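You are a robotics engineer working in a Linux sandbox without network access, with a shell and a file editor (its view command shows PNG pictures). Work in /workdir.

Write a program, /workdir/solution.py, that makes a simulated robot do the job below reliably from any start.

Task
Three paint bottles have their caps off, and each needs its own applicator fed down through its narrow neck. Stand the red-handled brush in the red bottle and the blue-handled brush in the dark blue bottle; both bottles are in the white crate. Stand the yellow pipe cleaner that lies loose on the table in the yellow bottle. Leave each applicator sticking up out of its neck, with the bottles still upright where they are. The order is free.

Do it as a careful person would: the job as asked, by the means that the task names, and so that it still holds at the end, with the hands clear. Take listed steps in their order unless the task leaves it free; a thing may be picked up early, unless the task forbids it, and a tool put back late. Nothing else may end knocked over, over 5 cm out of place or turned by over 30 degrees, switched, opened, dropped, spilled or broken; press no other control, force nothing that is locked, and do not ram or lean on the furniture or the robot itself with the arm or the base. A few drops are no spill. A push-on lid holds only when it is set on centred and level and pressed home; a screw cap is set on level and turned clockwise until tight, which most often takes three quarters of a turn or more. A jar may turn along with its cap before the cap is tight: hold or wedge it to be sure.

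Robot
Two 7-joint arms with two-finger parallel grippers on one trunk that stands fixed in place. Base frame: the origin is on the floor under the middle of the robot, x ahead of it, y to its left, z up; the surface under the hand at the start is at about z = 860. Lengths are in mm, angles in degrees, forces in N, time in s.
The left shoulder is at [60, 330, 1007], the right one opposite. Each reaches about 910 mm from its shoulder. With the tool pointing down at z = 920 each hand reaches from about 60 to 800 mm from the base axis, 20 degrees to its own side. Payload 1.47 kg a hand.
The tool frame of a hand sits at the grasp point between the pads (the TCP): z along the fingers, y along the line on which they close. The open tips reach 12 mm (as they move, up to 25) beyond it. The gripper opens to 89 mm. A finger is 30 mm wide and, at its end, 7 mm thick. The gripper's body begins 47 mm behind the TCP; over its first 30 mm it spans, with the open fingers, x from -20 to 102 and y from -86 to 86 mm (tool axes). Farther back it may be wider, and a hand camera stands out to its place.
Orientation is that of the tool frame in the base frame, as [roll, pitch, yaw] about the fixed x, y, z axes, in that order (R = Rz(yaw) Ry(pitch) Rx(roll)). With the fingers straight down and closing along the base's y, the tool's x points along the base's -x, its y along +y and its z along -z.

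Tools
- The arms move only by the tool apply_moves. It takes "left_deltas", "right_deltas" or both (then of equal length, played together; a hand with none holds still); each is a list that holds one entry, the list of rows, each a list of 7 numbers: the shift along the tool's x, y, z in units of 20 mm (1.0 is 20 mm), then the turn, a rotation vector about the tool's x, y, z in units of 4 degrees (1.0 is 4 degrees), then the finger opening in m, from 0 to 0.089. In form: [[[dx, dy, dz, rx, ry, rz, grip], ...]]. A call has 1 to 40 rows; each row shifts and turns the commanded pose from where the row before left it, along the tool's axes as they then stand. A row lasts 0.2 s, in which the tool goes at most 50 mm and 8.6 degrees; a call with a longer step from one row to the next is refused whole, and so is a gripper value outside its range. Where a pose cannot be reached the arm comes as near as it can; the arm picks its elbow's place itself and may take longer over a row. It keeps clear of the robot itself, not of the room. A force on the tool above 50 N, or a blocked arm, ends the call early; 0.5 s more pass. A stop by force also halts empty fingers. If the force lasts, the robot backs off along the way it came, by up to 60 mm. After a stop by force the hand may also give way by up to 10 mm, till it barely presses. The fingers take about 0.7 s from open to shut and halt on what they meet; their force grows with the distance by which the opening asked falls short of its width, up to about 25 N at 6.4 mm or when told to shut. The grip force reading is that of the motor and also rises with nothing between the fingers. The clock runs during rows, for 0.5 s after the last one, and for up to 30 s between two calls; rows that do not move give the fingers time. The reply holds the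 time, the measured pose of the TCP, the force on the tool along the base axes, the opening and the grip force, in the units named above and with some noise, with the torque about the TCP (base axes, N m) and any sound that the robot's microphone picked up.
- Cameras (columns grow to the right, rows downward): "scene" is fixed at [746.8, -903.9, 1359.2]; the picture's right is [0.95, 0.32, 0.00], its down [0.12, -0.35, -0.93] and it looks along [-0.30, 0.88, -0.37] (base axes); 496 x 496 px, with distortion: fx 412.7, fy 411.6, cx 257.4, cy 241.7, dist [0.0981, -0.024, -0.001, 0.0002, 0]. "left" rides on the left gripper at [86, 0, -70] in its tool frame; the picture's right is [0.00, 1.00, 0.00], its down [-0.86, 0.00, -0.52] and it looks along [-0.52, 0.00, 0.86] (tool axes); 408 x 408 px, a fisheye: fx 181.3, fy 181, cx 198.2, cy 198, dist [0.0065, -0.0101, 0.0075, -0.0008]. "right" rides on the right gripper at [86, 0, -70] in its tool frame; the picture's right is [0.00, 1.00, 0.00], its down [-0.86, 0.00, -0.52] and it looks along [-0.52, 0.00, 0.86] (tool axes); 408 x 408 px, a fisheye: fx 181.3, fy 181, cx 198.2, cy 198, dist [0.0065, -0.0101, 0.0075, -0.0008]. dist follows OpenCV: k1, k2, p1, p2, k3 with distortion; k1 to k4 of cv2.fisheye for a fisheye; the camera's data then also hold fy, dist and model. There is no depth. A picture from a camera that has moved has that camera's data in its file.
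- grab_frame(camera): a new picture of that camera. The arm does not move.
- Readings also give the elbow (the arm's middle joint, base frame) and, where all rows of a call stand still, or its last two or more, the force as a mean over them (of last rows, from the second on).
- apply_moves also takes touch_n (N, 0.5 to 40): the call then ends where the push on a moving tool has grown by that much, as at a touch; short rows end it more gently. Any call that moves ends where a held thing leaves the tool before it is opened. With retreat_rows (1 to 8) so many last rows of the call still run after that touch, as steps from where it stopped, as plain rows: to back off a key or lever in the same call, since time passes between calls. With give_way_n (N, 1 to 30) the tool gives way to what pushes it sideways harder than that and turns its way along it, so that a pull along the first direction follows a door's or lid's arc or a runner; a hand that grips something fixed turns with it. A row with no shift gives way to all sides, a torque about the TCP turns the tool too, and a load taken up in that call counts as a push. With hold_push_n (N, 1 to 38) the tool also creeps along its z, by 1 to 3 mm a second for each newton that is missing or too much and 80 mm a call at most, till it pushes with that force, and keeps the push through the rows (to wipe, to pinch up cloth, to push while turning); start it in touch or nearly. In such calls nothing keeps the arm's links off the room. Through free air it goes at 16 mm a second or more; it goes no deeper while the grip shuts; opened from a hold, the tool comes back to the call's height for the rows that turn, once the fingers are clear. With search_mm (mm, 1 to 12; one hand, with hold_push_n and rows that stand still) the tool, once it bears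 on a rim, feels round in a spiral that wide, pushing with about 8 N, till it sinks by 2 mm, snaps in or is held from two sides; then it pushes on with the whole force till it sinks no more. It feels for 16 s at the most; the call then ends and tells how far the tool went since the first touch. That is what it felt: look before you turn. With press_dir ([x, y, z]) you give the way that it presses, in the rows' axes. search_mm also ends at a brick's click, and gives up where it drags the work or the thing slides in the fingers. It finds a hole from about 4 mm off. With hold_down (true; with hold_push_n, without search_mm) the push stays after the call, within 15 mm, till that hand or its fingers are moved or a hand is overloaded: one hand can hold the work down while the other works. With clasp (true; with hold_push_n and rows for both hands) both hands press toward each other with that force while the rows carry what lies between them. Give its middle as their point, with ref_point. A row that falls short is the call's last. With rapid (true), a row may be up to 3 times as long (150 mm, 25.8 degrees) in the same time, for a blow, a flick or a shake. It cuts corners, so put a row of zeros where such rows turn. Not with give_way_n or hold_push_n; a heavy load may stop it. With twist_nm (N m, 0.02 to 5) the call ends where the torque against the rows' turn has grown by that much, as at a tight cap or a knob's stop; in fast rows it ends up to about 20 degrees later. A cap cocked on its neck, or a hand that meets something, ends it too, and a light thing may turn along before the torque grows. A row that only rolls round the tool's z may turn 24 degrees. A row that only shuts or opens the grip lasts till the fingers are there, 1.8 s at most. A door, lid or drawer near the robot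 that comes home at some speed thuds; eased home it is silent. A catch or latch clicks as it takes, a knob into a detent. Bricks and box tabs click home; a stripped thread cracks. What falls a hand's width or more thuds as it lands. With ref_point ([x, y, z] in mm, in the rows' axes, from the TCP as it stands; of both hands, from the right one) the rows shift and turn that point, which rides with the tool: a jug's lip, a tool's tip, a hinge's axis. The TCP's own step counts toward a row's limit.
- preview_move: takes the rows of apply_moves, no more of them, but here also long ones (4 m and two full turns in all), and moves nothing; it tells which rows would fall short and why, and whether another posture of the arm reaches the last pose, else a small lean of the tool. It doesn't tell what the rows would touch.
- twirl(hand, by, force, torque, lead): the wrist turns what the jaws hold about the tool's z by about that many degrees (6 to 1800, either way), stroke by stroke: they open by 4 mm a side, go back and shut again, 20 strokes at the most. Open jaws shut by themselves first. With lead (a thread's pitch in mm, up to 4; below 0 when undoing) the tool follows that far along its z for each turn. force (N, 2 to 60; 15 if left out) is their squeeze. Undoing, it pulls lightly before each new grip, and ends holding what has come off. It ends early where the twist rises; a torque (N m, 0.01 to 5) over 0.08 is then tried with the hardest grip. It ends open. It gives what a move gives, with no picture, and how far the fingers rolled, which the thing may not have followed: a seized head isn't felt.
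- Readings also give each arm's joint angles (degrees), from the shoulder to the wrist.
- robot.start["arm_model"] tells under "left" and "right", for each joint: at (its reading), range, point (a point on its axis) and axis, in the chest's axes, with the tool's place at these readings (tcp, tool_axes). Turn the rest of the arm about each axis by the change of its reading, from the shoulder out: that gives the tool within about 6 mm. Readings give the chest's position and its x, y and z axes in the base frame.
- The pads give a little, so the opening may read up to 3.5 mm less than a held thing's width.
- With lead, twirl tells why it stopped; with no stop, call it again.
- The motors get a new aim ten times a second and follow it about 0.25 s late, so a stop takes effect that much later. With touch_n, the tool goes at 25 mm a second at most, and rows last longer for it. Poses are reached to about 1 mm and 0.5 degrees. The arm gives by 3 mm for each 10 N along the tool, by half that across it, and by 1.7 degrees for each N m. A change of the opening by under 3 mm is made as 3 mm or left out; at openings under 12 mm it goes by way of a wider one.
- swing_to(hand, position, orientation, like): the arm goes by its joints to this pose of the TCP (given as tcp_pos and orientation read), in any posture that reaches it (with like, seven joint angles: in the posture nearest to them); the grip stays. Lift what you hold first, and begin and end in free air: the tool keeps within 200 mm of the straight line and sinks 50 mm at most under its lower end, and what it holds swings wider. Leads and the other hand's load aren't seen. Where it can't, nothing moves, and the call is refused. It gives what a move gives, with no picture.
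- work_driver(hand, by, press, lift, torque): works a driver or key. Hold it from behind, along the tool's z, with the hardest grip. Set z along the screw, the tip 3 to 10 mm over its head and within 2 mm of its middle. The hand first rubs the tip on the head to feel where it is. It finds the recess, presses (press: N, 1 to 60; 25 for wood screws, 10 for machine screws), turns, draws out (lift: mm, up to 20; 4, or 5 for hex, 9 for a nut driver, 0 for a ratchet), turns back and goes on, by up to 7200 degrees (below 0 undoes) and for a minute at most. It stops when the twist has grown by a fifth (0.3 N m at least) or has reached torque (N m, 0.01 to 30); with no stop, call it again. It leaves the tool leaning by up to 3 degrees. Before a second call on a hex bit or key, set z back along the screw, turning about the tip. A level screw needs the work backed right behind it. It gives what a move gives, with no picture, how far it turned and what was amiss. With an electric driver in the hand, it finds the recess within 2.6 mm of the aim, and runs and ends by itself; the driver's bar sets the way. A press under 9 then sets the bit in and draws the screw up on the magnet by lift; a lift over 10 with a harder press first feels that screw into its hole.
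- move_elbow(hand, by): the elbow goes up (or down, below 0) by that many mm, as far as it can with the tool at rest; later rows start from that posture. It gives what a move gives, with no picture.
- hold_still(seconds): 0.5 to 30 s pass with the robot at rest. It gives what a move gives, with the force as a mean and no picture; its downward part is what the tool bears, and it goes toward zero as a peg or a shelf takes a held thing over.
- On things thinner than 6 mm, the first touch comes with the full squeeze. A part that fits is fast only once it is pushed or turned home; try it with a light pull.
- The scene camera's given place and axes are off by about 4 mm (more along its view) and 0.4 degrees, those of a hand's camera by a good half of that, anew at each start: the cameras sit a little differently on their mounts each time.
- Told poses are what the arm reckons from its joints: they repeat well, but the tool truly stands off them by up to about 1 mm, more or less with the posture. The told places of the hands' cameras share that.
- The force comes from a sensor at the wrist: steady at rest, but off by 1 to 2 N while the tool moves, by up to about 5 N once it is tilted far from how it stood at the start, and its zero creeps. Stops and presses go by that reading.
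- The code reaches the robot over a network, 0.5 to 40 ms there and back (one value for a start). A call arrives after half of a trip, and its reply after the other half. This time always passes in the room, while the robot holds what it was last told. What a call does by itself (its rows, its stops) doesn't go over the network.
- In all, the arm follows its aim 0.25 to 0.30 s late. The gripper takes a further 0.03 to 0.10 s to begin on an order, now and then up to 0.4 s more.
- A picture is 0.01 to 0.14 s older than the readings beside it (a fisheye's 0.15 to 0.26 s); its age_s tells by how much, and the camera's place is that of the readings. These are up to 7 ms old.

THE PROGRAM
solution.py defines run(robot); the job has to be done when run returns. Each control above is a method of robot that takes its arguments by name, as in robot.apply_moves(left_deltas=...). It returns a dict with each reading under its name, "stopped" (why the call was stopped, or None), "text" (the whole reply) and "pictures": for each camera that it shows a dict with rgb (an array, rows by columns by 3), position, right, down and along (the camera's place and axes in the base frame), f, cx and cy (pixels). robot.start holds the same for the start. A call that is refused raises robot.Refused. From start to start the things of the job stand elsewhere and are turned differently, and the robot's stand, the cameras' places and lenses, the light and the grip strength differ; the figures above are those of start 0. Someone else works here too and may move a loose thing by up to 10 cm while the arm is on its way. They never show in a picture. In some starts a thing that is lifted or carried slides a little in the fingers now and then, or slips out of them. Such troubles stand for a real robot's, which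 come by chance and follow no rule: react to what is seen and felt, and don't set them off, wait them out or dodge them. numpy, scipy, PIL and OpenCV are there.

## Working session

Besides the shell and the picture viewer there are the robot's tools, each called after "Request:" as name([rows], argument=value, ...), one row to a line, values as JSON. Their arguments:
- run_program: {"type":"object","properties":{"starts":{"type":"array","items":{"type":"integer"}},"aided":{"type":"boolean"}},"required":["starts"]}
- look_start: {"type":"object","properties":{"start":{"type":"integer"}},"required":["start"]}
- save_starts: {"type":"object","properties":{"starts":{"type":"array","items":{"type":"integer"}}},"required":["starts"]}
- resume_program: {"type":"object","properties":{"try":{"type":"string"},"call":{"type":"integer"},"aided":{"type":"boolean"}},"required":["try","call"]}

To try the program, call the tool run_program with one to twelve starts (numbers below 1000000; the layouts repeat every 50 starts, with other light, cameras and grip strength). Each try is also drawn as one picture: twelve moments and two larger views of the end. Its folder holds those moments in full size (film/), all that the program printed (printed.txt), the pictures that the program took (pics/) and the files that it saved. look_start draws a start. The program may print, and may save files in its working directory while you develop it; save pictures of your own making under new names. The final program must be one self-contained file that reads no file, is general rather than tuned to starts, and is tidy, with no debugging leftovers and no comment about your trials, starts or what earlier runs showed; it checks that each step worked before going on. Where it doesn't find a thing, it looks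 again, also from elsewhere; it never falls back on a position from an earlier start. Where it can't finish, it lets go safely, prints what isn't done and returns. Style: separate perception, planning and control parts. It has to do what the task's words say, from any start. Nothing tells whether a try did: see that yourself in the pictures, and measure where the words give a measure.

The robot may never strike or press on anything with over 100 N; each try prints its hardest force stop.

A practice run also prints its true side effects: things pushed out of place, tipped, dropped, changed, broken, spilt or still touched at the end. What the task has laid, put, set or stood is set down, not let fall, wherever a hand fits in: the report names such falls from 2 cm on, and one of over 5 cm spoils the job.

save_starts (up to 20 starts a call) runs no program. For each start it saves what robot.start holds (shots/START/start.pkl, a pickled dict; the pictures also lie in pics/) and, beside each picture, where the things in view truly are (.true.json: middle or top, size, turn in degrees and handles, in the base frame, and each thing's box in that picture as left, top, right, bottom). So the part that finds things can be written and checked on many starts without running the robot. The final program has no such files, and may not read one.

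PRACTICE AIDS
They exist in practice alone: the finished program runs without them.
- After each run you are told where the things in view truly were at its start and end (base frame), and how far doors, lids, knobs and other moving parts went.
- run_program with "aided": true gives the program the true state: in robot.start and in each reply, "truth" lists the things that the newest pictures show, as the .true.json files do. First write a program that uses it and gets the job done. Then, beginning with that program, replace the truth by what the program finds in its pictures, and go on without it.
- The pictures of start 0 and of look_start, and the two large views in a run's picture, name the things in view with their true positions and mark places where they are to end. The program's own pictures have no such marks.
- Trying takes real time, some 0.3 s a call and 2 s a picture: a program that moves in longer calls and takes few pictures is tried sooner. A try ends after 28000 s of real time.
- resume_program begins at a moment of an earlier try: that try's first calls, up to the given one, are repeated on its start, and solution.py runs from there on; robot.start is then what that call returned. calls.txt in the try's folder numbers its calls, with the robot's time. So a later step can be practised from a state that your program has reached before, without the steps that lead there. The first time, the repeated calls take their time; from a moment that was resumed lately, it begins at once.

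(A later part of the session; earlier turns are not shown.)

```bash
cd /workdir; cat src/c_planning.py
```

```text
# ============================================================== planning

POLE = balls([[-85.0, 0.0, z] for z in range(760, 1700, 30)], 35.0)
SKYLINE = TABLE + 170.0  # hands and loads travel above this height
PINCH_OPENING = 24.0
PINCH_DEPTH = 14.0  # of the finger tips past an applicator that is propped up
CARRY_HEIGHT = TABLE + 225.0  # of the TCP above a lying applicator
STATION = np.array([430.0, 0.0])  # where an applicator changes hands
HOLD_OPENING = 36.0
HOLD_ANGLE = 60.0  # between the feeding tool and the applicator
HOLD_DEPTH = 10.0  # of the applicator beyond the feeding TCP
SPREAD = 125.0  # between the headings of the two hands as they hand over
HOVER = 50.0  # of the tip over the neck
SIDESTEP = 26.0  # of a held applicator between the two pictures that measure it
WITHDRAWAL = 90.0  # of the fingers from an applicator that they have let go
LEAST_DEXTERITY = 12.0  # with less, joints line up and the hand may lurch sideways
FEEDING_DEXTERITY = 22.0  # the least while an applicator goes down a neck


def hand_boxes(opening):
    """Boxes around a hand in its tool frame: their centres and half sizes."""
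    spans = np.array([  # least x, most x, half width, least z, most z
        [-15, 15, opening / 2 + 11, -15, FINGER_REACH],  # fingers
        [-14, 14, opening / 2 + 26, -35, -15],  # knuckles
        [-14, 14, opening / 3 + 56, -85, -35],  # linkage
        [-26, 31, 52, -100, -45],  # body
        [-37, 37, 48, -155, -100],
        [-38, 38, 45, -300, -155],  # flange
        [-57, -25, 19, -119, -82],  # box on the back
        [75, 109, 17, -98, -60],  # camera
        [30, 80, 6, -130, -85]], float)  # camera stalk
    low = np.column_stack([spans[:, 0], -spans[:, 2], spans[:, 3]])
    high = np.column_stack([spans[:, 1], spans[:, 2], spans[:, 4]])
    return (low + high) / 2, (high - low) / 2


def hand_bottom(pose, opening):
    """The height of the hand's lowest corner."""
    centres, halves = hand_boxes(opening)
    return (transform(pose, centres)[:, 2] - halves @ np.abs(pose[2, :3])).min()


def hand_clearance(pose, opening, obstacles):
    """The least distance from the hand to any of the spheres."""
    local = (obstacles[:, :3] - pose[:3, 3]) @ pose[:3, :3]
    near = np.linalg.norm(local + [0, 0, 120], axis=1) < 320
    centres, halves = hand_boxes(opening)
    outside = np.abs(local[near, None] - centres) - halves
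    distance = np.linalg.norm(np.maximum(outside, 0), axis=2) + np.minimum(outside.max(axis=2), 0)
    return (distance - obstacles[near, 3:]).min(initial=100.0)


def ball_clearance(spheres, obstacles):
    squares = ((spheres[:, :3] ** 2).sum(1)[:, None] + (obstacles[:, :3] ** 2).sum(1)
               - 2 * spheres[:, :3] @ obstacles[:, :3].T)
    distance = np.sqrt(np.maximum(squares, 0)) - spheres[:, 3:] - obstacles[:, 3]
    return distance.min(initial=100.0)


class Chain:
    """The kinematics and the shape of one arm."""

    STRAIGHT_ELBOW = 23.0
    FOLDED_WRIST = 158.0  # beyond this the hand nears the forearm
    LEVER = 200.0  # weighs turns against shifts

    def __init__(self, start, side):
        model = start["arm_model"][side]
        chest = make_pose(start["chest position"], np.transpose(start["chest axes"]))
        self.zero = np.array(model["at"])
        self.low, self.high = np.array(model["range"], float).T
        self.points = transform(chest, model["point"])
        self.axes = unit(model["axis"]) @ chest[:3, :3].T
        self.tool = chest @ pointing(model["tcp"], model["tool_axes"][2], model["tool_axes"][0])
        self.crosses = np.array([np.cross(np.eye(3), axis) for axis in self.axes])
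        self.shoulder = self.points[1]
        self.column = balls(self.shoulder - np.outer(np.arange(0, 260, 30), UP), 55.0)
        self.low[3], self.high[5] = self.STRAIGHT_ELBOW + 8, self.FOLDED_WRIST

    def forward(self, joints):
        """Tool poses, joint points and joint axes for rows of joint angles."""
        angles = np.radians(np.atleast_2d(joints) - self.zero)[..., None, None]
        turns = np.eye(3) + np.sin(angles) * self.crosses + (1 - np.cos(angles)) * (self.crosses @ self.crosses)
        links = np.tile(np.eye(4), (len(angles), 7, 1, 1))
        links[..., :3, :3] = turns
        links[..., :3, 3] = self.points - np.einsum("njab,jb->nja", turns, self.points)
        for joint in range(1, 7):
            links[:, joint] = links[:, joint - 1] @ links[:, joint]
        points = np.einsum("njab,jb->nja", links[..., :3, :3], self.points) + links[..., :3, 3]
        axes = np.einsum("njab,jb->nja", links[..., :3, :3], self.axes)
        return links[:, 6] @ self.tool, points, axes

    def jacobian(self, tools, points, axes):
        """How the tool shifts and turns with each joint, given what `forward` returns."""
        return np.concatenate([np.cross(axes, tools[:, None, :3, 3] - points), self.LEVER * axes], axis=2)

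    def dexterity(self, joints):
        """How far the tool goes for a radian of the joints in its hardest direction; zero at a singularity."""
        return np.linalg.svd(self.jacobian(*self.forward(joints)), compute_uv=False)[:, -1]

    def solve(self, goal, joints, steps, tidy=0):
        """Damped least squares toward `goal`; the first `tidy` steps also raise the elbow."""
        joints = np.array(np.atleast_2d(joints), float)
        for step in range(steps + 1):
            tools, points, axes = self.forward(joints)
            spin = Rotation.from_matrix(goal[:3, :3] @ tools[:, :3, :3].transpose(0, 2, 1)).as_rotvec()
            error = np.hstack([goal[:3, 3] - tools[:, :3, 3], self.LEVER * spin])
            miss = np.linalg.norm(error, axis=1)
            if step == steps or (step >= tidy and miss.max() < 0.3):
                return joints, miss
            moves = self.jacobian(tools, points, axes)
            inverse = moves @ np.linalg.inv(moves.transpose(0, 2, 1) @ moves + 60 * np.eye(6))
            error *= np.minimum(1, 90 / np.maximum(miss, 1e-9))[:, None]
            change = np.zeros_like(joints)
            if step < tidy:
                change = np.radians(np.clip(joints, self.low + 30, self.high - 30) - joints) * 0.3
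                change[:, 2] -= 0.3 * np.radians(joints[:, 2])
                error -= np.einsum("nja,nj->na", moves, change)
            change += np.einsum("nja,na->nj", inverse, error)
            change *= np.minimum(1, 0.5 / np.abs(change).max(axis=1, keepdims=True).clip(1e-9))
            joints = np.clip(joints + np.degrees(change), self.low, self.high)

    def slack(self, joints):
        """How far the joints are from the nearest end of their ranges."""
        return np.minimum(joints - self.low, self.high - joints).min(axis=-1)

    def awkwardness(self, joints):
        """Grows as the elbow leaves its place on top, the arm twists and joints near their limits."""
        _, points, _ = self.forward(joints)
        line = unit(points[:, 5] - self.shoulder)
        elbow = points[:, 3] - self.shoulder
        elbow = unit(elbow - line * (elbow * line).sum(1, keepdims=True))
        outward = unit(np.cross(UP, line))
        swivel = np.degrees(np.arcsin(np.abs((elbow * outward).sum(1))))
        swivel = np.where(elbow[:, 2] < -0.2, 180 - swivel, swivel)
        twist = 0.5 * np.maximum(np.abs(joints[:, 2]) - 60, 0) + 0.2 * np.abs(joints[:, 4])
        return 0.5 * swivel + twist + 2 * np.maximum(25 - self.slack(joints), 0)

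    def postures(self, goal, now):
        """Distinct joint angles that reach `goal`, each with a cost, the best first."""
        base = self.axes[0, 2] * (azimuth(goal[:3, 3] - 200 * goal[:3, 2] - self.shoulder))
        seeds = [now] + [[base, -10, 0, 110, roll, pitch, spin]
                         for (roll, pitch), spin in product(((0, 70), (-90, 60), (90, 60), (0, -30)), (-110, 0, 110))]
        joints, miss = self.solve(goal, seeds, 45, tidy=30)
        joints = joints[(miss < 1) & (self.slack(joints) > 3)]
        if not len(joints):
            return []
        costs = self.awkwardness(joints) + 0.06 * np.abs(joints - now).sum(axis=1)
        found = []
        for index in np.argsort(costs):
            if all(np.abs(joints[index] - other).max() > 15 for _, other in found):
                found.append((costs[index], joints[index]))
        return found

    def track(self, joints, poses, dexterity=LEAST_DEXTERITY):
        """The joint angles along a path of poses, or None where the arm cannot follow it steadily."""
        path = []
        for pose in poses:
            (joints,), (miss,) = self.solve(pose, joints, 8)
            if miss > 1 or self.slack(joints) < 2 or self.dexterity(joints) < dexterity:
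                return None
            path.append(joints)

    def swings_wide(self, first, last):
        """Whether the tool strays far from the straight line between two postures."""
        points = self.forward(np.linspace(first, last, 15))[0][:, :3, 3]
        strays = np.linalg.norm(points - np.linspace(points[0], points[-1], 15), axis=1).max()
        return strays > 150 or points[:, 2].min() < min(points[0, 2], points[-1, 2]) - 35

    def link_balls(self, joints):
        """Spheres around the arm from the upper arm to the wrist."""
        (tool,), (points,), (axes,) = self.forward(joints)
        elbow, wrist = points[3], points[5]
        knee = wrist + axes[4] * ((elbow - wrist) @ axes[4])
        head = tool[:3, 3] + tool[:3, 2] * ((wrist - tool[:3, 3]) @ tool[:3, 2])
        return np.vstack([balls(np.linspace(self.shoulder, points[2], 6), 70.0),
                          balls([elbow, knee], 66.0),
                          balls(np.linspace(knee, wrist, 9)[1:-1], 58.0),
                          balls([wrist + offset * axes[5] for offset in (-45, 0, 45)], 47.0),
                          balls([(wrist + head) / 2], 46.0)])

    def body_balls(self, joints):
        """Spheres around the whole arm with its hand, as the other arm has to see it."""
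        (tool,), _, _ = self.forward(joints)
        hand = np.array([[0, 0, 5, 28], [0, 0, -25, 34], [0, 35, -65, 36], [0, -35, -65, 36], [0, 0, -100, 58],
                         [0, 0, -150, 48], [0, 0, -200, 45], [0, 0, -255, 45], [92, 0, -80, 24]], float)
        return np.vstack([self.link_balls(joints), self.column, balls(transform(tool, hand[:, :3]), hand[:, 3])])


@dataclass(frozen=True)
class Plan:
    """Where an arm is to go.  The label tells what it is to do from there."""
    cost: float
    pose: np.ndarray
    joints: np.ndarray
    label: object


@dataclass
class Freedom:
    """What one arm may do just now."""
    chain: Chain
    joints: np.ndarray
    obstacles: np.ndarray
    opening: float
    load: Stick = None  # in the tool frame

    def beside(self, *spheres):
        return replace(self, obstacles=np.vstack([self.obstacles, *spheres]))

    def clearance(self, path, at_work=False):
        """The least room around the arm along a joint path.

        At work the hand may go down among the things, and its load is meant to meet them.
        """
        least = 100.0
        for joints, tool in zip(np.atleast_2d(path), self.chain.forward(path)[0]):
            spheres = self.chain.link_balls(joints)
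            upper_arm = np.vstack([spheres[:6], self.chain.column]) + [0, 0, 0, 30]
            if self.load and not at_work:
                spheres = np.vstack([spheres, self.load.moved(tool).balls()])
            least = min(least, ball_clearance(spheres, self.obstacles),
                        hand_clearance(tool, self.opening, np.vstack([self.obstacles, upper_arm])))
            if not at_work:
                outer = spheres[np.linalg.norm(spheres[:, :3] - self.chain.shoulder, axis=1) > 200]
                bottom = min(hand_bottom(tool, self.opening), (outer[:, 2] - outer[:, 3]).min())
                least = min(least, bottom - SKYLINE)
        return least

    def posture(self, pose, then=(), margin=15.0):
        """Cost and angles of the best clear posture for `pose` from which the work `then` is clear too."""
        if min(hand_clearance(p, self.opening, self.obstacles) for p in (pose, *then)) < margin:
            return None
        options = []
        for cost, joints in self.chain.postures(pose, self.joints)[:3]:
            path = self.chain.track(joints, (pose, *then))
            room = -1 if path is None else min(self.clearance(path, at_work=True), self.clearance(path[0]))
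            if room >= margin:
                strain = max(12 - self.chain.slack(path).min(), 0) + 0.15 * np.abs(np.diff(path, axis=0)).sum()
                options.append((cost + strain + max(30 - room, 0), joints))
        return min(options, key=lambda option: option[0], default=None)

    def plans(self, candidates, margin=15.0):
        """Yields a plan for each (penalty, pose, work after it, label) that can be done, the best first."""
        waiting = []
        for penalty, pose, then, label in sorted(candidates, key=lambda candidate: candidate[0]):
            while waiting and waiting[0].cost < penalty + 15:
                yield waiting.pop(0)
            if found := self.posture(pose, then, margin):
                waiting.append(Plan(penalty + found[0], pose, found[1], label))
                waiting.sort(key=lambda plan: plan.cost)
        yield from waiting

    def swing_is_clear(self, first, last, margin):
        return self.clearance(np.linspace(first, last, int(np.abs(last - first).max() / 4) + 2)) >= margin

    def detours(self, goal):
        """Yields lists of postures by which the arm might get to `goal`, the nearest first."""
        now = self.joints
        yield []
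        first, middle, last = self.chain.forward([now, (now + goal) / 2, goal])[0]
        inward = unit((self.chain.shoulder - middle[:3, 3]) * [1, 1, 0])
        outward = np.array([0.0, np.sign(self.chain.shoulder[1]), 0.0])
        for lift, pull, spread in ((0, 0, 0), (60, 0, 0), (60, 100, 0), (0, 0, 120), (120, 0, 0), (60, 0, 200),
                                   (120, 150, 0), (200, 80, 0), (150, 0, 300)):
            detour = lift * UP + pull * inward + spread * outward
            (via,), _ = self.chain.solve(shifted(middle, detour), (now + goal) / 2, 12)
            (leave,), _ = self.chain.solve(shifted(first, detour), now, 12)
            (enter,), _ = self.chain.solve(shifted(last, detour), goal, 12)
            yield from ([via], [leave], [enter], [leave, via, enter])

    def route(self, goal, ways):
        """Postures to swing through by the first of the `ways` that is clear, ending with `goal`, or None."""
        margin = min(20.0, self.clearance([self.joints, goal]) - 3)
        for way in ways:
            stops = [*way, goal]
            if all(self.swing_is_clear(a, b, margin) for a, b in zip([self.joints] + stops, stops)):
                return stops
        return None


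def plan_rest(freedom):
    """Plans to keep the arm out on its own side."""
    side = np.sign(freedom.chain.shoulder[1])
    places = [(shift + lift, [330, side * (470 + shift), TABLE + 340 + lift])
              for shift, lift in product((0, 80), (0, 60))]
    return freedom.plans([(penalty, reaching(place, 20 * side, 75), (), None) for penalty, place in places])


# -------------------------------------------------------------- looking

def plan_look(freedom, targets, eyes, dips):
    """Plans to see the targets from one of the (penalty, camera place), a little above the picture's middle."""
    candidates = []
    for (penalty, eye), dip, swerve in product(eyes, dips, (0, 25, -25, 50, -50, 80, -80)):
        pose = reaching(eye, azimuth(eye - freedom.chain.shoulder) + swerve, dip)
        sights = unit(np.atleast_2d(targets) - eye)
        x, y, z = sights.mean(axis=0) @ pose[:3, :3]
        for roll in (0.0, 0.6 * np.degrees(np.arctan2(-y, np.hypot(x, z)))):
            axes = pose[:3, :3] @ turn(UP, roll)
            right, down, along = (sights @ axes @ CAMERA_AXES).T
            aside, above = np.degrees(np.arctan2([right, -down], along))
            off = np.hypot(aside, above - 12).max()
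            behind_hand = (above < -16) | ((above < -3) & (np.abs(aside) > 12))
            if off < 40 and not behind_hand.any():
                cost = penalty + 0.15 * abs(swerve) + 0.02 * off ** 2 + 0.1 * abs(roll)
                candidates.append((cost, with_camera_at(eye, make_pose(eye, axes)), (), None))
    return freedom.plans(candidates, margin=18.0)


def plan_side_view(freedom, tool, foot, top):
    """Plans to see an upright stick from `foot` to `top`, across the plane of the fingers that hold it."""
    angles = (45, 65, 90, 110, 125, 140, -45, -65, -90, -110, -125, -140)
    eyes = [(0.6 * abs(abs(angle) - 90) + 0.15 * (distance - 150) + 0.1 * lift,
             top + lift * UP + distance * heading(azimuth(tool[:3, 2]) + angle))
            for angle, distance, lift in product(angles, (150, 190, 230), (25, 60))]
    return plan_look(freedom, [foot, top], eyes, (5, 15, 28))


# -------------------------------------------------------------- picking up and laying down

def pinch_pose(stick, place, camera_side):
    """The tool pose square to a lying stick, with the finger tips as far past it as the table allows."""
    point = stick.at(place) + (FINGER_REACH - PINCH_DEPTH) * stick.upper_side
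    pose = pointing(point, -stick.upper_side, camera_side * stick.axis)
    return shifted(pose, max(TABLE - hand_bottom(pose, PINCH_OPENING), 0.0) * UP)


def rising(pose):
    """The pose above this one in which a pinched stick is carried; the more it slants, the higher."""
    return shifted(pose, max(CARRY_HEIGHT + 120 * abs(pose[2, 0]) - pose[2, 3], 0.0) * UP)


def plan_pinch(freedom, stick, places, margin):
    """Plans that end above a clear pinch; the label is the pinching pose."""
    candidates = []
    for place, side in product(places, (1, -1)):
        pose = pinch_pose(stick, place, side)
        way_down = between(rising(pose), pose, 25)
        room = min(hand_clearance(p, freedom.opening, freedom.obstacles) for p in way_down)
        if room >= margin and distance_to_axis(stick, pose[:3, 3]) < FINGER_REACH:
            penalty = 0.4 * abs(place - stick.kind.pinch_at[0]) + 3 * max(22 - room, 0)
            candidates.append((penalty, rising(pose), way_down, pose))
    return freedom.plans(candidates, margin)


def holding_pose(load, tip, axis, ahead):
    """The tool pose that puts `load` at `tip` along `axis`, the fingers pointing toward `ahead`."""
    return pointing(tip, axis, ahead) @ np.linalg.inv(pointing(load.tip, load.axis, UP))


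def plan_lay_down(freedom):
    """Plans that end above a free spot for the load; the label is the pose in which it lies there."""
    load, candidates = freedom.load, []
    for x, y, direction in product((330, 380, 430), (-120, -60, 0, 60, 120), range(0, 360, 45)):
        pose = holding_pose(load, [x, y, 0] - load.kind.length / 2 * heading(direction), heading(direction), -UP)
        spheres = load.moved(pose).balls()
        bottom = min(hand_bottom(pose, freedom.opening), (spheres[:, 2] - spheres[:, 3]).min())
        pose = shifted(pose, (TABLE - bottom) * UP)
        room = ball_clearance(load.moved(pose).balls(), freedom.obstacles)
        if room > 25:
            above = shifted(pose, 200 * UP)
            candidates.append((100 - room + 0.1 * np.hypot(x - 380, y), above, between(above, pose, 40), pose))
    return freedom.plans(candidates)


# -------------------------------------------------------------- handing over

def station_pose(load, direction):
    """The pose in which the picking hand holds its load upright, tip down, for the other hand."""
    pose = holding_pose(load, [*STATION, SKYLINE + 35], UP, heading(direction))
    return shifted(pose, max(SKYLINE + 30 - hand_bottom(pose, 0.0), 0.0) * UP)


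def hold_pose(stick, direction):
    """The pose in which the feeding hand, coming toward `direction`, grips the upper end."""
    ahead = across(heading(direction), stick.axis)
    z = np.sin(np.radians(HOLD_ANGLE)) * ahead - np.cos(np.radians(HOLD_ANGLE)) * stick.axis
    return pointing(stick.at(stick.kind.hold_at) - HOLD_DEPTH * z, z, stick.axis)


def plan_take(freedom, stick, giving_pose):
    """Plans from which to close in on the offered stick; the label is the gripping pose."""
    candidates = []
    for swerve in (0, 15, -15, -35):
        pose = hold_pose(stick, azimuth(giving_pose[:3, 2]) - SPREAD + swerve)
        ready = backed_off(pose, 70)
        candidates.append((abs(swerve), ready, between(ready, pose, 35), pose))
    apart = np.linalg.norm(freedom.obstacles[:, :3] - giving_pose[:3, 3], axis=1) > 40
    return replace(freedom, obstacles=freedom.obstacles[apart], opening=HOLD_OPENING).plans(candidates, margin=5.0)


def plan_offer(giver, taker):
    """Plans to hold the load at the station in a way that suits both arms."""
    candidates = []
    for bias in (0, 15, -15, 30, -30):
        pose = station_pose(giver.load, SPREAD / 2 + bias)
        found = giver.posture(pose)
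        takes = plan_take(taker.beside(giver.chain.body_balls(found[1])), giver.load.moved(pose), pose) if found else ()
        candidates += [(take.cost + 0.3 * abs(bias), pose, (), None) for take in islice(takes, 1)]
    return giver.plans(candidates)


# -------------------------------------------------------------- feeding

@dataclass(frozen=True)
class Feed:
    """The way into a neck: the fingers point toward `direction`, the stick leans back by `lean`."""
    neck: np.ndarray
    direction: float
    lean: float

    def pose(self, load, depth):
        """The tool pose with the tip `depth` down the neck; the lean fades so that it misses the wall."""
        lean = min(np.radians(self.lean), np.arctan2(10.0, max(depth, 1.0)))
        axis = np.cos(lean) * UP - np.sin(lean) * heading(self.direction)
        return holding_pose(load, self.neck - depth * axis, axis, heading(self.direction))

    def path(self, load, first, last, step):
        depths = np.linspace(first, last, int(np.ceil(abs(last - first) / step)) + 2)[1:]
        return [self.pose(load, depth) for depth in depths]

    def way_in(self, load, step):
        return [self.pose(load, -HOVER)] + self.path(load, -HOVER, min(deepest_feed(load), BOTTLE_DEPTH), step)

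    def way_in_and_out(self, load, step):
        poses = self.way_in(load, step)
        return poses + between(poses[-1], backed_off(poses[-1], WITHDRAWAL), step)

    def waiting_pose(self, load):
        return shifted(self.pose(load, -HOVER), -SIDESTEP * heading(self.direction))


def deepest_feed(load):
    """How deep the tip can go with the fingers still clear of the rim."""
    corners = np.array([[x, 0, FINGER_REACH] for x in (-15, 15)])
    return ((corners - load.tip) @ load.axis).min() - 2.5


def plan_watch(watcher, feeder, feed):
    """Plans to see the load go into the neck, out of the way of the feeder, which waits over it."""
    load = feeder.load
    poses = [feed.waiting_pose(load)] + feed.way_in_and_out(load, 60)
    postures = feeder.chain.track(feeder.joints, poses)
    bodies = map(feeder.chain.body_balls, [feeder.joints] if postures is None else postures)
    watcher = watcher.beside(load.moved(poses[0]).balls(), load.moved(poses[1]).balls(), *bodies)
    return plan_side_view(watcher, poses[1], feed.neck, feed.neck + 160 * UP)


def plan_feed(feeder, watcher, neck):
    """Plans that end with the load waiting over this neck, where it can be watched; the label is the feed."""
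    load, candidates = feeder.load, []
    for swerve, lean in product((0, 22, -22, 35, -35, 60, -60), (0, 6, 12, 18)):
        feed = Feed(neck, azimuth(neck - feeder.chain.shoulder) + swerve, lean)
        penalty = 0.4 * abs(swerve) + 0.7 * lean + 6 * max(lean - 12, 0)
        candidates.append((penalty, feed.waiting_pose(load), feed.way_in_and_out(load, 25), feed))
    return (plan for plan in feeder.plans(candidates, margin=6.0)
            if feeder.chain.track(plan.joints, plan.label.way_in(load, 15), FEEDING_DEXTERITY) is not None
            and any(plan_watch(watcher, replace(feeder, joints=plan.joints), plan.label)))
```

```bash
cd /workdir; cat src/e_job.py
```

```text
# ============================================================== the job

WIDE_OPEN = 89.0
KINDS = (BLUE_BRUSH, RED_BRUSH, PIPE_CLEANER)  # the far bottle first, so that no brush is in the way

# Areas to search, as centre and reach, and sets of camera places that overlook them.
FRONT = ((400.0, 0.0), (270.0, 380.0))
BACK = ((820.0, 50.0), (170.0, 250.0))
FRONT_EYES = (((300, 160), (380, 220), (380, 100), (450, 160), (520, 160)),
              ((330, 150), (440, 300), (590, 250), (580, 110)))
BACK_EYES = (((720, 150), (770, 60), (720, -30)),
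             ((780, 220), (820, 120), (800, 20), (740, -110)))


class Job:
    """Does the steps in turn and keeps track of where the things are."""

    def __init__(self, robot):
        readings = dict(robot.start)
        self.left, self.right = Arm(robot, "left", readings), Arm(robot, "right", readings)
        self.lying = {}  # sticks on the table, by kind
        self.standing = {}  # sticks in their bottles, by kind
        self.necks = {}  # centres of the rims, by colour
        self.measured = None  # the colour of the neck that is known exactly
        self.decoys = []  # places that looked like a neck only from afar
        self.clutter = np.zeros((0, 4))

    # ---------------------------------------------------------- getting about

    def other(self, arm):
        return self.right if arm is self.left else self.left

    def freedom(self, arm, without=None, alone=False):
        """The arm among all that is known, but for one stick or bottle and, if alone, the other arm."""
        spheres = [POLE, self.clutter]
        spheres += [bottle_balls(neck) for colour, neck in self.necks.items() if colour != without]
        spheres += [stick.balls() for kind, stick in self.lying.items() if kind != without]
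        spheres += [stick.balls() + [0, 0, 0, 10] for stick in self.standing.values()]
        other = self.other(arm)
        if not alone:
            spheres.append(other.chain.body_balls(other.joints))
        return Freedom(arm.chain, arm.joints, np.vstack(spheres), arm.asked_opening, arm.load)

    def reach(self, arm, plans, retrace=False):
        """Swings the arm to the best plan to which there is a clear way; returns that plan, or None.

        With `retrace` it first goes back the way it came.
        """
        freedom, other = self.freedom(arm), self.other(arm)
        if other.load:
            freedom = freedom.beside(other.held.balls())
        for plan in islice(plans, 25):
            freedom = replace(freedom, joints=arm.joints)
            stops = freedom.route(plan.joints, [arm.way_back] if retrace else freedom.detours(plan.joints))
            if stops and all(map(arm.swing, stops[:-1])) and arm.swing(plan.joints, plan.pose):
                arm.way_back = [freedom.joints, *stops[:-1]][::-1]
                return plan
        return None

    def travel(self, arm, plans, purpose):
        """Like `reach`, where it has to work; returns the plan's label."""
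        plan = self.reach(arm, plans)
        if plan is None:
            raise Setback(f"the {arm.side} arm has no clear way to {purpose}")
        return plan.label

    def go_aside(self, arm):
        """Takes the arm out to its own side; tells whether it got there."""
        side = np.sign(arm.chain.shoulder[1])
        return side * arm.pose[1, 3] >= 450 or any(self.reach(arm, plan_rest(self.freedom(arm)), retrace)
                                                   for retrace in (False, True))

    def park(self, arm):
        """Like `go_aside`, where it has to work; if the arm is shut in, the other one goes first."""
        if not (self.go_aside(arm) or (self.go_aside(self.other(arm)) and self.go_aside(arm))):
            raise Setback(f"the {arm.side} arm has no clear way to rest")

    def get_clear(self):
        """After a setback: lifts whatever is low, straight out of where it is."""
        for arm in (self.left, self.right):
            if not arm.grips_something():
                arm.load = None
            bottom = min(hand_bottom(arm.pose, arm.opening), arm.held.tip[2] if arm.load else np.inf)
            way = arm.held.axis if arm.load and arm.held.axis[2] > 0.8 else UP
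            if bottom < SKYLINE + 15:
                arm.line(shifted(arm.pose, (SKYLINE + 25 - bottom) * way), 15)

    # ---------------------------------------------------------- finding things

    def survey(self, eyes):
        """Pictures of the front of the table, a list for each empty hand."""
        views = {arm: [] for arm in (self.left, self.right) if not arm.load}
        for (x, y), arm in product(eyes, views):
            arm.open(WIDE_OPEN)
            side = np.sign(arm.chain.shoulder[1])
            eye = np.array([x, side * y + 50, TABLE + 340])
            pose = with_camera_at(eye, reaching(eye, -20 * side, 75))
            if self.reach(arm, self.freedom(arm).plans([(0.0, pose, (), None)])):
                views[arm].append(arm.look())
        return [taken for taken in views.values() if taken]

    def search_table(self, enough):
        """Finds what lies on the table, the yellow bottle and what stands in the way, till `enough()`."""
        held = [arm.load.kind for arm in (self.left, self.right) if arm.load]
        views, raised = [], []
        for eyes in FRONT_EYES:
            groups = self.survey(eyes)
            views += sum(groups, [])
            if groups:
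                self.lying = {kind: stick for kind in KINDS if kind not in (*self.standing, *held)
                              and (stick := find_lying(kind, views, *FRONT))}
                if self.measured != "yellow":
                    self.necks.update(find_necks(["yellow"], views, *FRONT, self.decoys))
                raised += [find_clutter(group, *FRONT) for group in groups]
                self.clutter = columns(np.vstack(raised), self.necks.values(), self.lying.values())
            if enough():
                return

    def search_crate(self, arm, colour):
        views = []
        for eyes in BACK_EYES:
            for x, y in eyes:
                eye = np.array([x, y, TABLE + 370.0])
                if self.reach(arm, plan_look(self.freedom(arm), eye + [110, 0, -220], [(0.0, eye)], (35, 50))):
                    views.append(arm.look())
            if views:
                self.necks = {**find_necks(["blue", "red"], views, *BACK, self.decoys), **self.necks}
            if colour in self.necks:
                return

    def locate(self, kind):
        """Sees to it that the stick's place on the table is known; one that is propped up takes more views."""
        if kind not in self.lying:
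            self.search_table(lambda: kind in self.lying and not self.lying[kind].is_raised and "yellow" in self.necks)
        if kind not in self.lying:
            raise Setback(f"the {kind.name} is not to be seen on the table")

    def measure_neck(self, colour):
        """Looks down the neck from close by, if it can with the hand that is going to feed it."""
        arm = self.right if self.left.load else self.left
        self.park(self.other(arm))
        arm.open(WIDE_OPEN)
        if colour == "yellow" and colour not in self.necks:
            self.search_table(lambda: colour in self.necks)
            self.park(self.other(arm))
        elif colour not in self.necks:
            self.search_crate(arm, colour)
        if colour not in self.necks:
            raise Setback(f"the {colour} bottle is not to be seen")
        neck, views = self.necks[colour], []
        back = azimuth(arm.chain.shoulder - neck)
        for offset in (55 * heading(back + 60), 55 * heading(back - 60), 5 * heading(back)):
            eyes = [(shift + lift, neck + offset + shift * heading(back) + (180 + lift) * UP)
                    for shift, lift in product((0, 20, 45), (0, 40))]
            if self.reach(arm, plan_look(self.freedom(arm), neck, eyes, (30, 45, 60))):
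                views.append(arm.look())
        exact = confirm_neck(colour, views, neck) if views else None
        if exact is None:
            self.decoys.append(self.necks.pop(colour))
            raise Setback(f"the {colour} bottle is not where it was seen")
        self.necks[colour], self.measured = exact, colour

    def measure_load(self, holder, watcher, pose, slide):
        """Moves the holder on to `pose` before the watcher's eye and corrects its load by what is seen.

        The stick may have slid by as much as `slide`.  Returns the two sightings.
        """
        first = watcher.look(), holder.pose
        holder.line(pose, 13)
        second = watcher.look(), holder.pose
        found = find_held(holder.load, [first, second], [second[0], first[0]], slide)
        if found is None:
            raise Setback(f"the {holder.load.kind.name} is not to be seen in the {holder.side} hand")
        holder.load = found
        return [first, second]

    # ---------------------------------------------------------- picking up

    def pinch(self, arm, kind, pose, sure):
        """Comes down on a lying stick, looking twice on the way; tells whether it is in the hand.

        If its place is `sure`, the first look is left out and glare may hide it in the second.
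        """
        known = self.lying.pop(kind)
        if not (sure or is_about_there(known, arm.look())):
            return False
        arm.open(PINCH_OPENING)
        blocked = arm.feel(between(arm.pose, shifted(pose, 30 * UP), 5.0), 4.0)
        stick = None if blocked else confirm_lying(known, arm.look()) or (known if sure else None)
        if stick and stick.axis @ known.axis < 0:
            self.lying[kind] = stick
        elif stick:
            pose = pinch_pose(stick, stick.place_of(pose[:3, 3]), np.sign(pose[:3, 0] @ stick.axis))
            arm.line(shifted(pose, 14 * UP), 12)
            near = shifted(pose, 3 * UP)
            arm.feel(between(arm.pose, near, 3.0) + between(near, shifted(pose, -3 * UP), 0.75))
            if arm.pose[2, 3] > near[2, 3] or not arm.grip(stick):
                arm.open(PINCH_OPENING)
        arm.line(rising(arm.pose))
        return arm.load is not None

    def lay_down(self, arm):
        kind = arm.load.kind
        self.park(self.other(arm))
        pose = self.travel(arm, plan_lay_down(self.freedom(arm)), f"lay the {kind.name} down")
        near = shifted(pose, 15 * UP)
        arm.feel(between(arm.pose, near, 5.0) + between(near, pose, 1.5))
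        if arm.pose[2, 3] > pose[2, 3] + 20:
            self.clutter = np.vstack([self.clutter, arm.held.balls()])
            raise Setback(f"something is in the way of laying the {kind.name} down")
        arm.open(PINCH_OPENING + 6)
        arm.line(rising(arm.pose))

    def pick_up(self, kind):
        """Ends with the stick in the right hand; one that lies awkwardly is first laid in the open."""
        _, lowest, highest = kind.pinch_at
        anywhere = np.arange(15, kind.length - 5, 8.0)
        last = None
        for _ in range(6):
            self.locate(kind)
            stick = self.lying[kind]
            for arm, places, margin in ((self.right, np.arange(lowest, highest + 1, 5.0), 6.0),
                                        (self.right, anywhere, 3.0), (self.left, anywhere, 3.0)):
                self.park(self.other(arm))
                arm.open(WIDE_OPEN)
                freedom = replace(self.freedom(arm, without=kind), opening=PINCH_OPENING)
                if plan := self.reach(arm, plan_pinch(freedom, stick, places, margin)):
                    break
            else:
                del self.lying[kind]
                raise Setback(f"no hand can reach the {kind.name}")
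            if self.pinch(arm, kind, plan.label, sure=last is not None and stick.offset_from(last) < 10):
                if places is not anywhere:
                    return
                self.lay_down(arm)
            last = stick
        raise Setback(f"the {kind.name} could not be picked up")

    # ---------------------------------------------------------- handing over

    def offer(self):
        """The right hand holds the stick upright at the station, and the left one sees how it sits."""
        giver, taker = self.right, self.left
        kind = giver.load.kind
        taker.open(WIDE_OPEN)
        for _ in range(3):
            self.park(taker)
            self.travel(giver, plan_offer(self.freedom(giver), self.freedom(taker, alone=True)), "offer its load")
            pose = backed_off(giver.pose, SIDESTEP)
            stick = giver.load.moved(backed_off(giver.pose, SIDESTEP / 2))
            freedom = self.freedom(taker).beside(stick.balls() + [0, 0, 0, SIDESTEP / 2])
            plans = plan_side_view(freedom, pose, stick.tip, stick.at(kind.length + 10))
            self.travel(taker, plans, "see the offered stick")
            sightings = self.measure_load(giver, taker, pose, kind.dyed_from + 30)
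            giver.load = right_way_round(giver.load, sightings)
            if not 5 < giver.load.place_of(FINGER_REACH * UP) < kind.hold_at - 40:
                self.lay_down(giver)
                raise Setback(f"the {kind.name} sits too far along in the right hand to be handed over")
            if angle_between(giver.held.axis, UP) < 12 and any(plan_take(self.freedom(taker), giver.held, giver.pose)):
                return
        raise Setback(f"the {kind.name} keeps turning in the right hand")

    def hand_over(self):
        giver, taker = self.right, self.left
        self.offer()
        taker.open(HOLD_OPENING)
        pose = self.travel(taker, plan_take(self.freedom(taker), giver.held, giver.pose), "take the stick")
        taker.line(backed_off(pose, 40), 15)
        taker.line(pose, 12)
        giver.check_load()
        stick = giver.held
        if not taker.grip(stick):
            taker.open(HOLD_OPENING)
            taker.line(backed_off(pose, 70))
            raise Setback(f"the left hand missed the {stick.kind.name}")
        giver.open(HOLD_OPENING)
        giver.line(backed_off(giver.pose, WITHDRAWAL))
        taker.check_load()

    # ---------------------------------------------------------- feeding

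    def aim(self, colour):
        """Brings the tip over the neck; returns the feed and a picture of the empty neck."""
        feeder, watcher = self.left, self.right
        for _ in range(4):
            self.park(watcher)
            watcher.open(WIDE_OPEN)
            plans = plan_feed(self.freedom(feeder, without=colour), self.freedom(watcher, alone=True),
                              self.necks[colour])
            feed = self.travel(feeder, plans, f"reach the {colour} bottle")
            self.travel(watcher, plan_watch(self.freedom(watcher), self.freedom(feeder), feed), "watch the neck")
            expected = feeder.load
            views = [view for view, _ in self.measure_load(feeder, watcher, feed.pose(expected, -HOVER), 35)]
            if not is_in_place(colour, views, feed.neck):
                self.measured = None
                raise Setback(f"the {colour} bottle is no longer to be seen where it was")
            if feeder.load.offset_from(expected) < 18:
                feeder.line(feed.pose(feeder.load, -HOVER), 12)
                return feed, views[0]
        raise Setback(f"the {feeder.load.kind.name} keeps moving in the left hand")

    def enter(self, feed, backdrop):
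        """Puts the tip through the neck."""
        feeder, name = self.left, self.left.load.kind.name
        feeder.line(feed.pose(feeder.load, -20), 10)
        if feeder.feel(feed.path(feeder.load, -20, 30, 2.5)):
            self.measured = None
            raise Setback(f"the {name} met something at the neck")
        seen = find_held(feeder.load, [(self.right.look(), feeder.pose)], [backdrop])
        if seen and distance_to_axis(seen.moved(feeder.pose), feed.neck) > NECK_RADIUS:
            self.measured = None
            raise Setback(f"the {name} went past the neck")

    def lower(self, feed):
        """Goes down till the tip touches the floor or the fingers are just over the rim."""
        feeder, load = self.left, self.left.load
        too_deep = BOTTLE_DEPTH + 22
        last = min(deepest_feed(load), too_deep)
        slow = min(last, BOTTLE_DEPTH) - 12
        touched = feeder.feel(feed.path(load, 30, slow, 5.0) + feed.path(load, slow, last, 1.0))
        depth = feeder.held.place_of(feed.neck)
        if depth < slow - 5 or (not touched and last == too_deep):
            raise Setback(f"the {load.kind.name} found no floor where it should, at a depth of {depth:.0f} mm")
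        if touched:
            feeder.line(shifted(feeder.pose, 1.5 * UP))

    def feed(self, kind):
        feeder, watcher = self.left, self.right
        feed, backdrop = self.aim(kind.colour)
        if deepest_feed(feeder.load) < kind.least_depth or feeder.opening > feeder.gripped_at + 1.5:
            self.lay_down(feeder)
            raise Setback(f"the {kind.name} sits badly in the left hand")
        self.enter(feed, backdrop)
        self.lower(feed)
        self.standing[kind] = feeder.held
        feeder.open(55.0)
        feeder.line(backed_off(feeder.pose, WITHDRAWAL), 15)
        if not is_standing(kind, feed.neck, watcher.look(), backdrop):
            self.go_aside(feeder)
            if not is_standing(kind, feed.neck, watcher.look(), backdrop):
                self.clutter = np.vstack([self.clutter, self.standing.pop(kind).balls()])
                raise Setback(f"the {kind.name} is not to be seen in the neck")

    # ---------------------------------------------------------- all of it

    def stand(self, kind):
        """Carries on with one applicator from wherever it is now."""
        self.get_clear()
        if not (self.left.load or self.right.load):
            self.locate(kind)
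        if self.measured != kind.colour:
            self.measure_neck(kind.colour)
        if not (self.left.load or self.right.load):
            self.pick_up(kind)
        if not self.left.load:
            self.hand_over()
        self.feed(kind)

    def let_go(self):
        """Lays down whatever is still in a hand."""
        self.get_clear()
        for arm in (self.left, self.right):
            if arm.load:
                self.lay_down(arm)

    def rest(self):
        self.get_clear()
        for arm in (self.right, self.left):
            self.park(arm)


def persist(step, tries):
    """Runs a step till it works, at most so many times."""
    for _ in range(tries):
        try:
            return step()
        except Setback as setback:
            print(f"Setback: {setback}.")


def run(robot):
    job = Job(robot)
    for kind in KINDS:
        for _ in range(2):
            if kind not in job.standing:
                persist(lambda: job.stand(kind), 4)
                persist(job.let_go, 3)
    persist(job.rest, 3)
    missing = [kind for kind in KINDS if kind not in job.standing]
    for kind in missing:
        print(f"Not done: the {kind.name} does not stand in the {kind.colour} bottle.")
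    if not missing:
        print("Done: all three applicators stand in their bottles.")
```

```bash
cd /workdir; cat src/d_control.py; cat src/a_geometry.py
```

```text
# ============================================================== control

class Arm:
    """Moves one arm.  Both arms share the latest readings."""

    def __init__(self, robot, side, readings):
        self.robot, self.side, self.readings = robot, side, readings
        self.chain = Chain(robot.start, side)
        self.asked_pose, self.asked_opening = self.pose, self.opening
        self.gripped_at = None  # the opening as the fingers shut on the load
        self.mount_error = None  # of the camera, in the tool frame
        self.load = None  # the stick in the fingers, in the tool frame
        self.way_back = []  # the postures that it came through, the latest first

    @property
    def pose(self):
        angles = self.readings[self.side + "_orientation"]
        return make_pose(self.readings[self.side + "_tcp_pos"],
                         Rotation.from_euler("xyz", angles, degrees=True).as_matrix())

    @property
    def joints(self):
        return np.array(self.readings[self.side + "_joint angles"])

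    @property
    def opening(self):
        return self.readings[self.side + "_opening"]

    @property
    def held(self):
        """The load in the base frame."""
        return self.load.moved(self.pose)

    def grips_something(self):
        return 0.7 < self.opening < 14

    def check_load(self):
        if self.load and not self.grips_something():
            name, self.load = self.load.kind.name, None
            raise Setback(f"the {name} slipped out of the {self.side} hand")

    def rows(self, poses):
        rows, last = [], self.asked_pose
        for pose in poses:
            step = np.linalg.inv(last) @ pose
            spin = Rotation.from_matrix(step[:3, :3]).as_rotvec(degrees=True)
            rows.append([*map(float, step[:3, 3] / 20), *map(float, spin / 4), self.asked_opening / 1000])
            last = pose
        return rows

    def note(self, reply, pose):
        """Takes in the reply to a move toward `pose`."""
        self.readings.update(reply)
        distance, angle = gap(self.pose, pose)
        self.asked_pose = self.pose if reply["stopped"] or distance > 4 or angle > 1.5 else pose
        self.check_load()

    def follow(self, poses, **options):
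        """Goes through closely spaced poses; tells why it stopped early, or None."""
        for first in range(0, len(poses), 40):
            part = poses[first:first + 40]
            try:
                self.note(self.robot.apply_moves(**{self.side + "_deltas": [self.rows(part)]}, **options), part[-1])
            except self.robot.Refused as refusal:
                raise Setback(f"the {self.side} arm would not move: {refusal}") from None
            if self.readings["stopped"]:
                break
        return self.readings["stopped"]

    def expect(self, pose):
        distance, angle = gap(self.pose, pose)
        if distance > 8 or angle > 4:
            raise Setback(f"the {self.side} hand ended {distance:.0f} mm and {angle:.0f} degrees off its aim"
                          f" (stopped: {self.readings['stopped']})")

    def line(self, pose, step=30.0):
        """Goes straight to `pose` through free air."""
        self.follow(between(self.asked_pose, pose, step, 6.0))
        self.expect(pose)

    def feel(self, poses, force=2.5):
        """Follows the poses; tells whether a touch ended the move."""
        return self.follow(poses, touch_n=force) is not None

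    def swing(self, joints, pose=None, halvings=4):
        """Goes by the joints, in halves if the swing is wide or refused; tells whether it got there."""
        pose = self.chain.forward(joints)[0][0] if pose is None else pose
        if not self.chain.swings_wide(self.joints, joints):
            try:
                self.note(self.robot.swing_to(hand=self.side, position=pose[:3, 3].tolist(),
                                              orientation=roll_pitch_yaw(pose), like=joints.tolist()), pose)
                self.expect(pose)
                return True
            except self.robot.Refused:
                if np.abs(joints - self.joints).max() < 25:
                    return False
        return (halvings > 0 and self.swing((self.joints + joints) / 2, None, halvings - 1)
                and self.swing(joints, pose, halvings - 1))

    def open(self, opening):
        self.load = None
        if abs(self.opening - opening) > 3:
            self.asked_opening = opening
            self.follow([self.asked_pose])

    def grip(self, stick):
        """Shuts the fingers on a stick; tells whether they caught it."""
        self.asked_opening = 0.0
        if self.follow([self.asked_pose]):
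            self.follow([self.asked_pose])
        if self.grips_something():
            self.load, self.gripped_at = stick.moved(np.linalg.inv(self.pose)), self.opening
        return self.load is not None

    def look(self):
        picture = self.robot.grab_frame(camera=self.side)["pictures"][self.side]
        if self.mount_error is None:
            self.mount_error = find_mount_error(View(picture, self.pose, self.opening, np.zeros(3)))
        return View(picture, self.pose, self.opening, self.mount_error)
"""Stands two brushes and a pipe cleaner in their paint bottles.

Each applicator is pinched off the table by the right hand and handed over in
the air.  The left hand takes it by its upper end and feeds it down the neck,
while the camera of the right hand checks how it sits in the fingers.

Lengths are in mm, angles in degrees, poses are 4 x 4 matrices in the base frame.
"""
from dataclasses import dataclass, replace
from itertools import islice, product

import cv2
import numpy as np
from scipy import ndimage
from scipy.spatial.transform import Rotation

TABLE = 860.0
UP = np.array([0.0, 0.0, 1.0])

CAMERA_PLACE = np.array([86.0, 0.0, -70.0])  # in the tool frame
CAMERA_AXES = np.array([[0.0, -0.8559, -0.5171], [1.0, 0.0, 0.0], [0.0, -0.5171, 0.8559]])
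FINGER_REACH = 25.0  # of the nearly shut finger tips beyond the TCP

BOTTLE_HEIGHT = 146.0
BOTTLE_DEPTH = 143.0  # from the rim to the floor inside
BOTTLE_RADIUS = 26.0
NECK_RADIUS = 10.5
CRATE_FLOOR = TABLE + 7.0
RIM_HEIGHTS = {"red": CRATE_FLOOR + BOTTLE_HEIGHT, "blue": CRATE_FLOOR + BOTTLE_HEIGHT, "yellow": TABLE + BOTTLE_HEIGHT}


class Setback(Exception):
    """A step did not work out; the text tells what was seen or felt."""


# ============================================================== geometry

def unit(vector):
    vector = np.asarray(vector, float)
    return vector / np.linalg.norm(vector, axis=-1, keepdims=True)


def heading(angle):
    return np.array([np.cos(np.radians(angle)), np.sin(np.radians(angle)), 0.0])


def azimuth(vector):
    return np.degrees(np.arctan2(vector[1], vector[0]))


def angle_between(a, b):
    return np.degrees(np.arccos(np.clip(unit(a) @ unit(b), -1, 1)))


def turn(axis, angle):
    return Rotation.from_rotvec(unit(axis) * np.radians(angle)).as_matrix()


def across(vector, axis):
    """The unit vector along the part of `vector` that is square to `axis`."""
    axis = unit(axis)
    return unit(vector - axis * np.dot(vector, axis))


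def make_pose(point, axes):
    pose = np.eye(4)
    pose[:3, :3], pose[:3, 3] = axes, point
    return pose


def pointing(point, z, x):
    """The pose at `point` with this z axis and its x axis as near to `x` as can be."""
    z, x = unit(z), across(np.asarray(x, float), z)
    return make_pose(point, np.column_stack([x, np.cross(z, x), z]))


def reaching(point, direction, dip):
    """The tool pose that points `dip` below the horizontal, its camera on the upper side."""
    ahead = heading(direction)
    sin, cos = np.sin(np.radians(dip)), np.cos(np.radians(dip))
    return pointing(point, cos * ahead - sin * UP, sin * ahead + cos * UP)


def roll_pitch_yaw(pose):
    axes = pose[:3, :3]
    yaw = azimuth(axes[:, 0])
    rest = turn(UP, -yaw) @ axes
    roll, pitch = np.degrees([np.arctan2(-rest[1, 2], rest[1, 1]), np.arctan2(-rest[2, 0], rest[0, 0])])
    return [float(roll), float(pitch), float(yaw)]


def with_camera_at(eye, pose):
    """The pose with the same axes that has its camera at `eye`."""
    return make_pose(eye - pose[:3, :3] @ CAMERA_PLACE, pose[:3, :3])


def shifted(pose, by):
    return make_pose(pose[:3, 3] + by, pose[:3, :3])


def backed_off(pose, by):
    return shifted(pose, -by * pose[:3, 2])


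def transform(pose, points):
    return np.asarray(points) @ pose[:3, :3].T + pose[:3, 3]


def gap(a, b):
    """Distance and angle between two poses."""
    angle = Rotation.from_matrix(a[:3, :3].T @ b[:3, :3]).magnitude()
    return np.linalg.norm(a[:3, 3] - b[:3, 3]), np.degrees(angle)


def between(a, b, step, step_angle=8.0):
    """Evenly spaced poses after `a` up to `b`."""
    distance, angle = gap(a, b)
    count = int(max(1, np.ceil(distance / step), np.ceil(angle / step_angle)))
    spin = Rotation.from_matrix(a[:3, :3].T @ b[:3, :3]).as_rotvec()
    return [make_pose(a[:3, 3] + share * (b[:3, 3] - a[:3, 3]),
                      a[:3, :3] @ Rotation.from_rotvec(share * spin).as_matrix())
            for share in np.arange(1, count + 1) / count]


def balls(points, radius):
    """Spheres, as rows of x, y, z and radius."""
    points = np.reshape(points, (-1, 3))
    return np.column_stack([points, np.broadcast_to(radius, len(points))])


@dataclass(frozen=True)
class Kind:
    """An applicator.  Places along it count from the end that goes into the paint."""
    name: str
    colour: str
    length: float  # of the straight part
    profile: tuple  # places and the radii there
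    dyed_from: float  # where the colour begins
    pinch_at: tuple  # best, lowest and highest place for the hand that picks it up
    hold_at: float  # place for the hand that feeds it in
    least_depth: float  # of the tip in the bottle before it may be let go
    hook: tuple = None  # how far the bent upper end goes on, and how far to the side

    def radius(self, places):
        return np.interp(places, *self.profile)


BRUSH_PROFILE = ((0, 12, 29, 59, 90, 150, 225), (0.8, 2.8, 2.8, 3.3, 4.5, 3.7, 1.3))
BLUE_BRUSH = Kind("blue brush", "blue", 225.0, BRUSH_PROFILE, 59.0, (105.0, 65.0, 140.0), 190.0, 135.0)
RED_BRUSH = replace(BLUE_BRUSH, name="red brush", colour="red")
PIPE_CLEANER = Kind("pipe cleaner", "yellow", 151.0, ((0, 151), (2.7, 2.7)), 0.0, (62.0, 17.0, 82.0), 131.0,
                    least_depth=98.0, hook=(11.5, 17.0))  # the paint bears it from about that depth on


@dataclass(frozen=True)
class Stick:
    """An applicator at some place."""
    kind: Kind
    tip: np.ndarray
    axis: np.ndarray  # from the tip to the upper end
    bend: np.ndarray  # square to the axis: the side to which a hook points

    @property
    def upper_side(self):
        return across(UP, self.axis)

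    @property
    def is_raised(self):
        """Whether an end is well above the table."""
        return self.at([0.0, self.kind.length])[:, 2].max() > TABLE + 15

    def at(self, places):
        return self.tip + np.multiply.outer(places, self.axis)

    def place_of(self, point):
        return float((point - self.tip) @ self.axis)

    def moved(self, pose):
        return Stick(self.kind, transform(pose, self.tip), pose[:3, :3] @ self.axis, pose[:3, :3] @ self.bend)

    def flipped(self):
        return replace(self, tip=self.at(self.kind.length), axis=-self.axis)

    def slid(self, by):
        return replace(self, tip=self.at(by))

    def offset_from(self, other):
        """How far the farther end lies from that of `other`."""
        ends = [0.0, self.kind.length]
        return np.linalg.norm(self.at(ends) - other.at(ends), axis=1).max()

    def hook_points(self, shares):
        onward, aside = self.kind.hook
        return self.at(self.kind.length) + np.outer(shares, onward * self.axis + aside * self.bend)

    def balls(self):
        places = np.linspace(0, self.kind.length, 30)
        shaft = balls(self.at(places), self.kind.radius(places))
        return np.vstack([shaft, balls(self.hook_points([0.3, 0.6, 1.0]), 2.7)]) if self.kind.hook else shaft


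def distance_to_axis(stick, point):
    return np.linalg.norm(point - stick.at(stick.place_of(point)))


def bottle_balls(neck):
    """Spheres that fill the upright bottle whose rim is centred at `neck`."""
    depths = np.arange(38.0, BOTTLE_HEIGHT, 10.0)
    return np.vstack([balls(neck - np.outer(depths, UP), BOTTLE_RADIUS + 1),
                      balls([neck - 5 * UP + 7 * heading(a) for a in range(0, 360, 60)], 6.0)])
```

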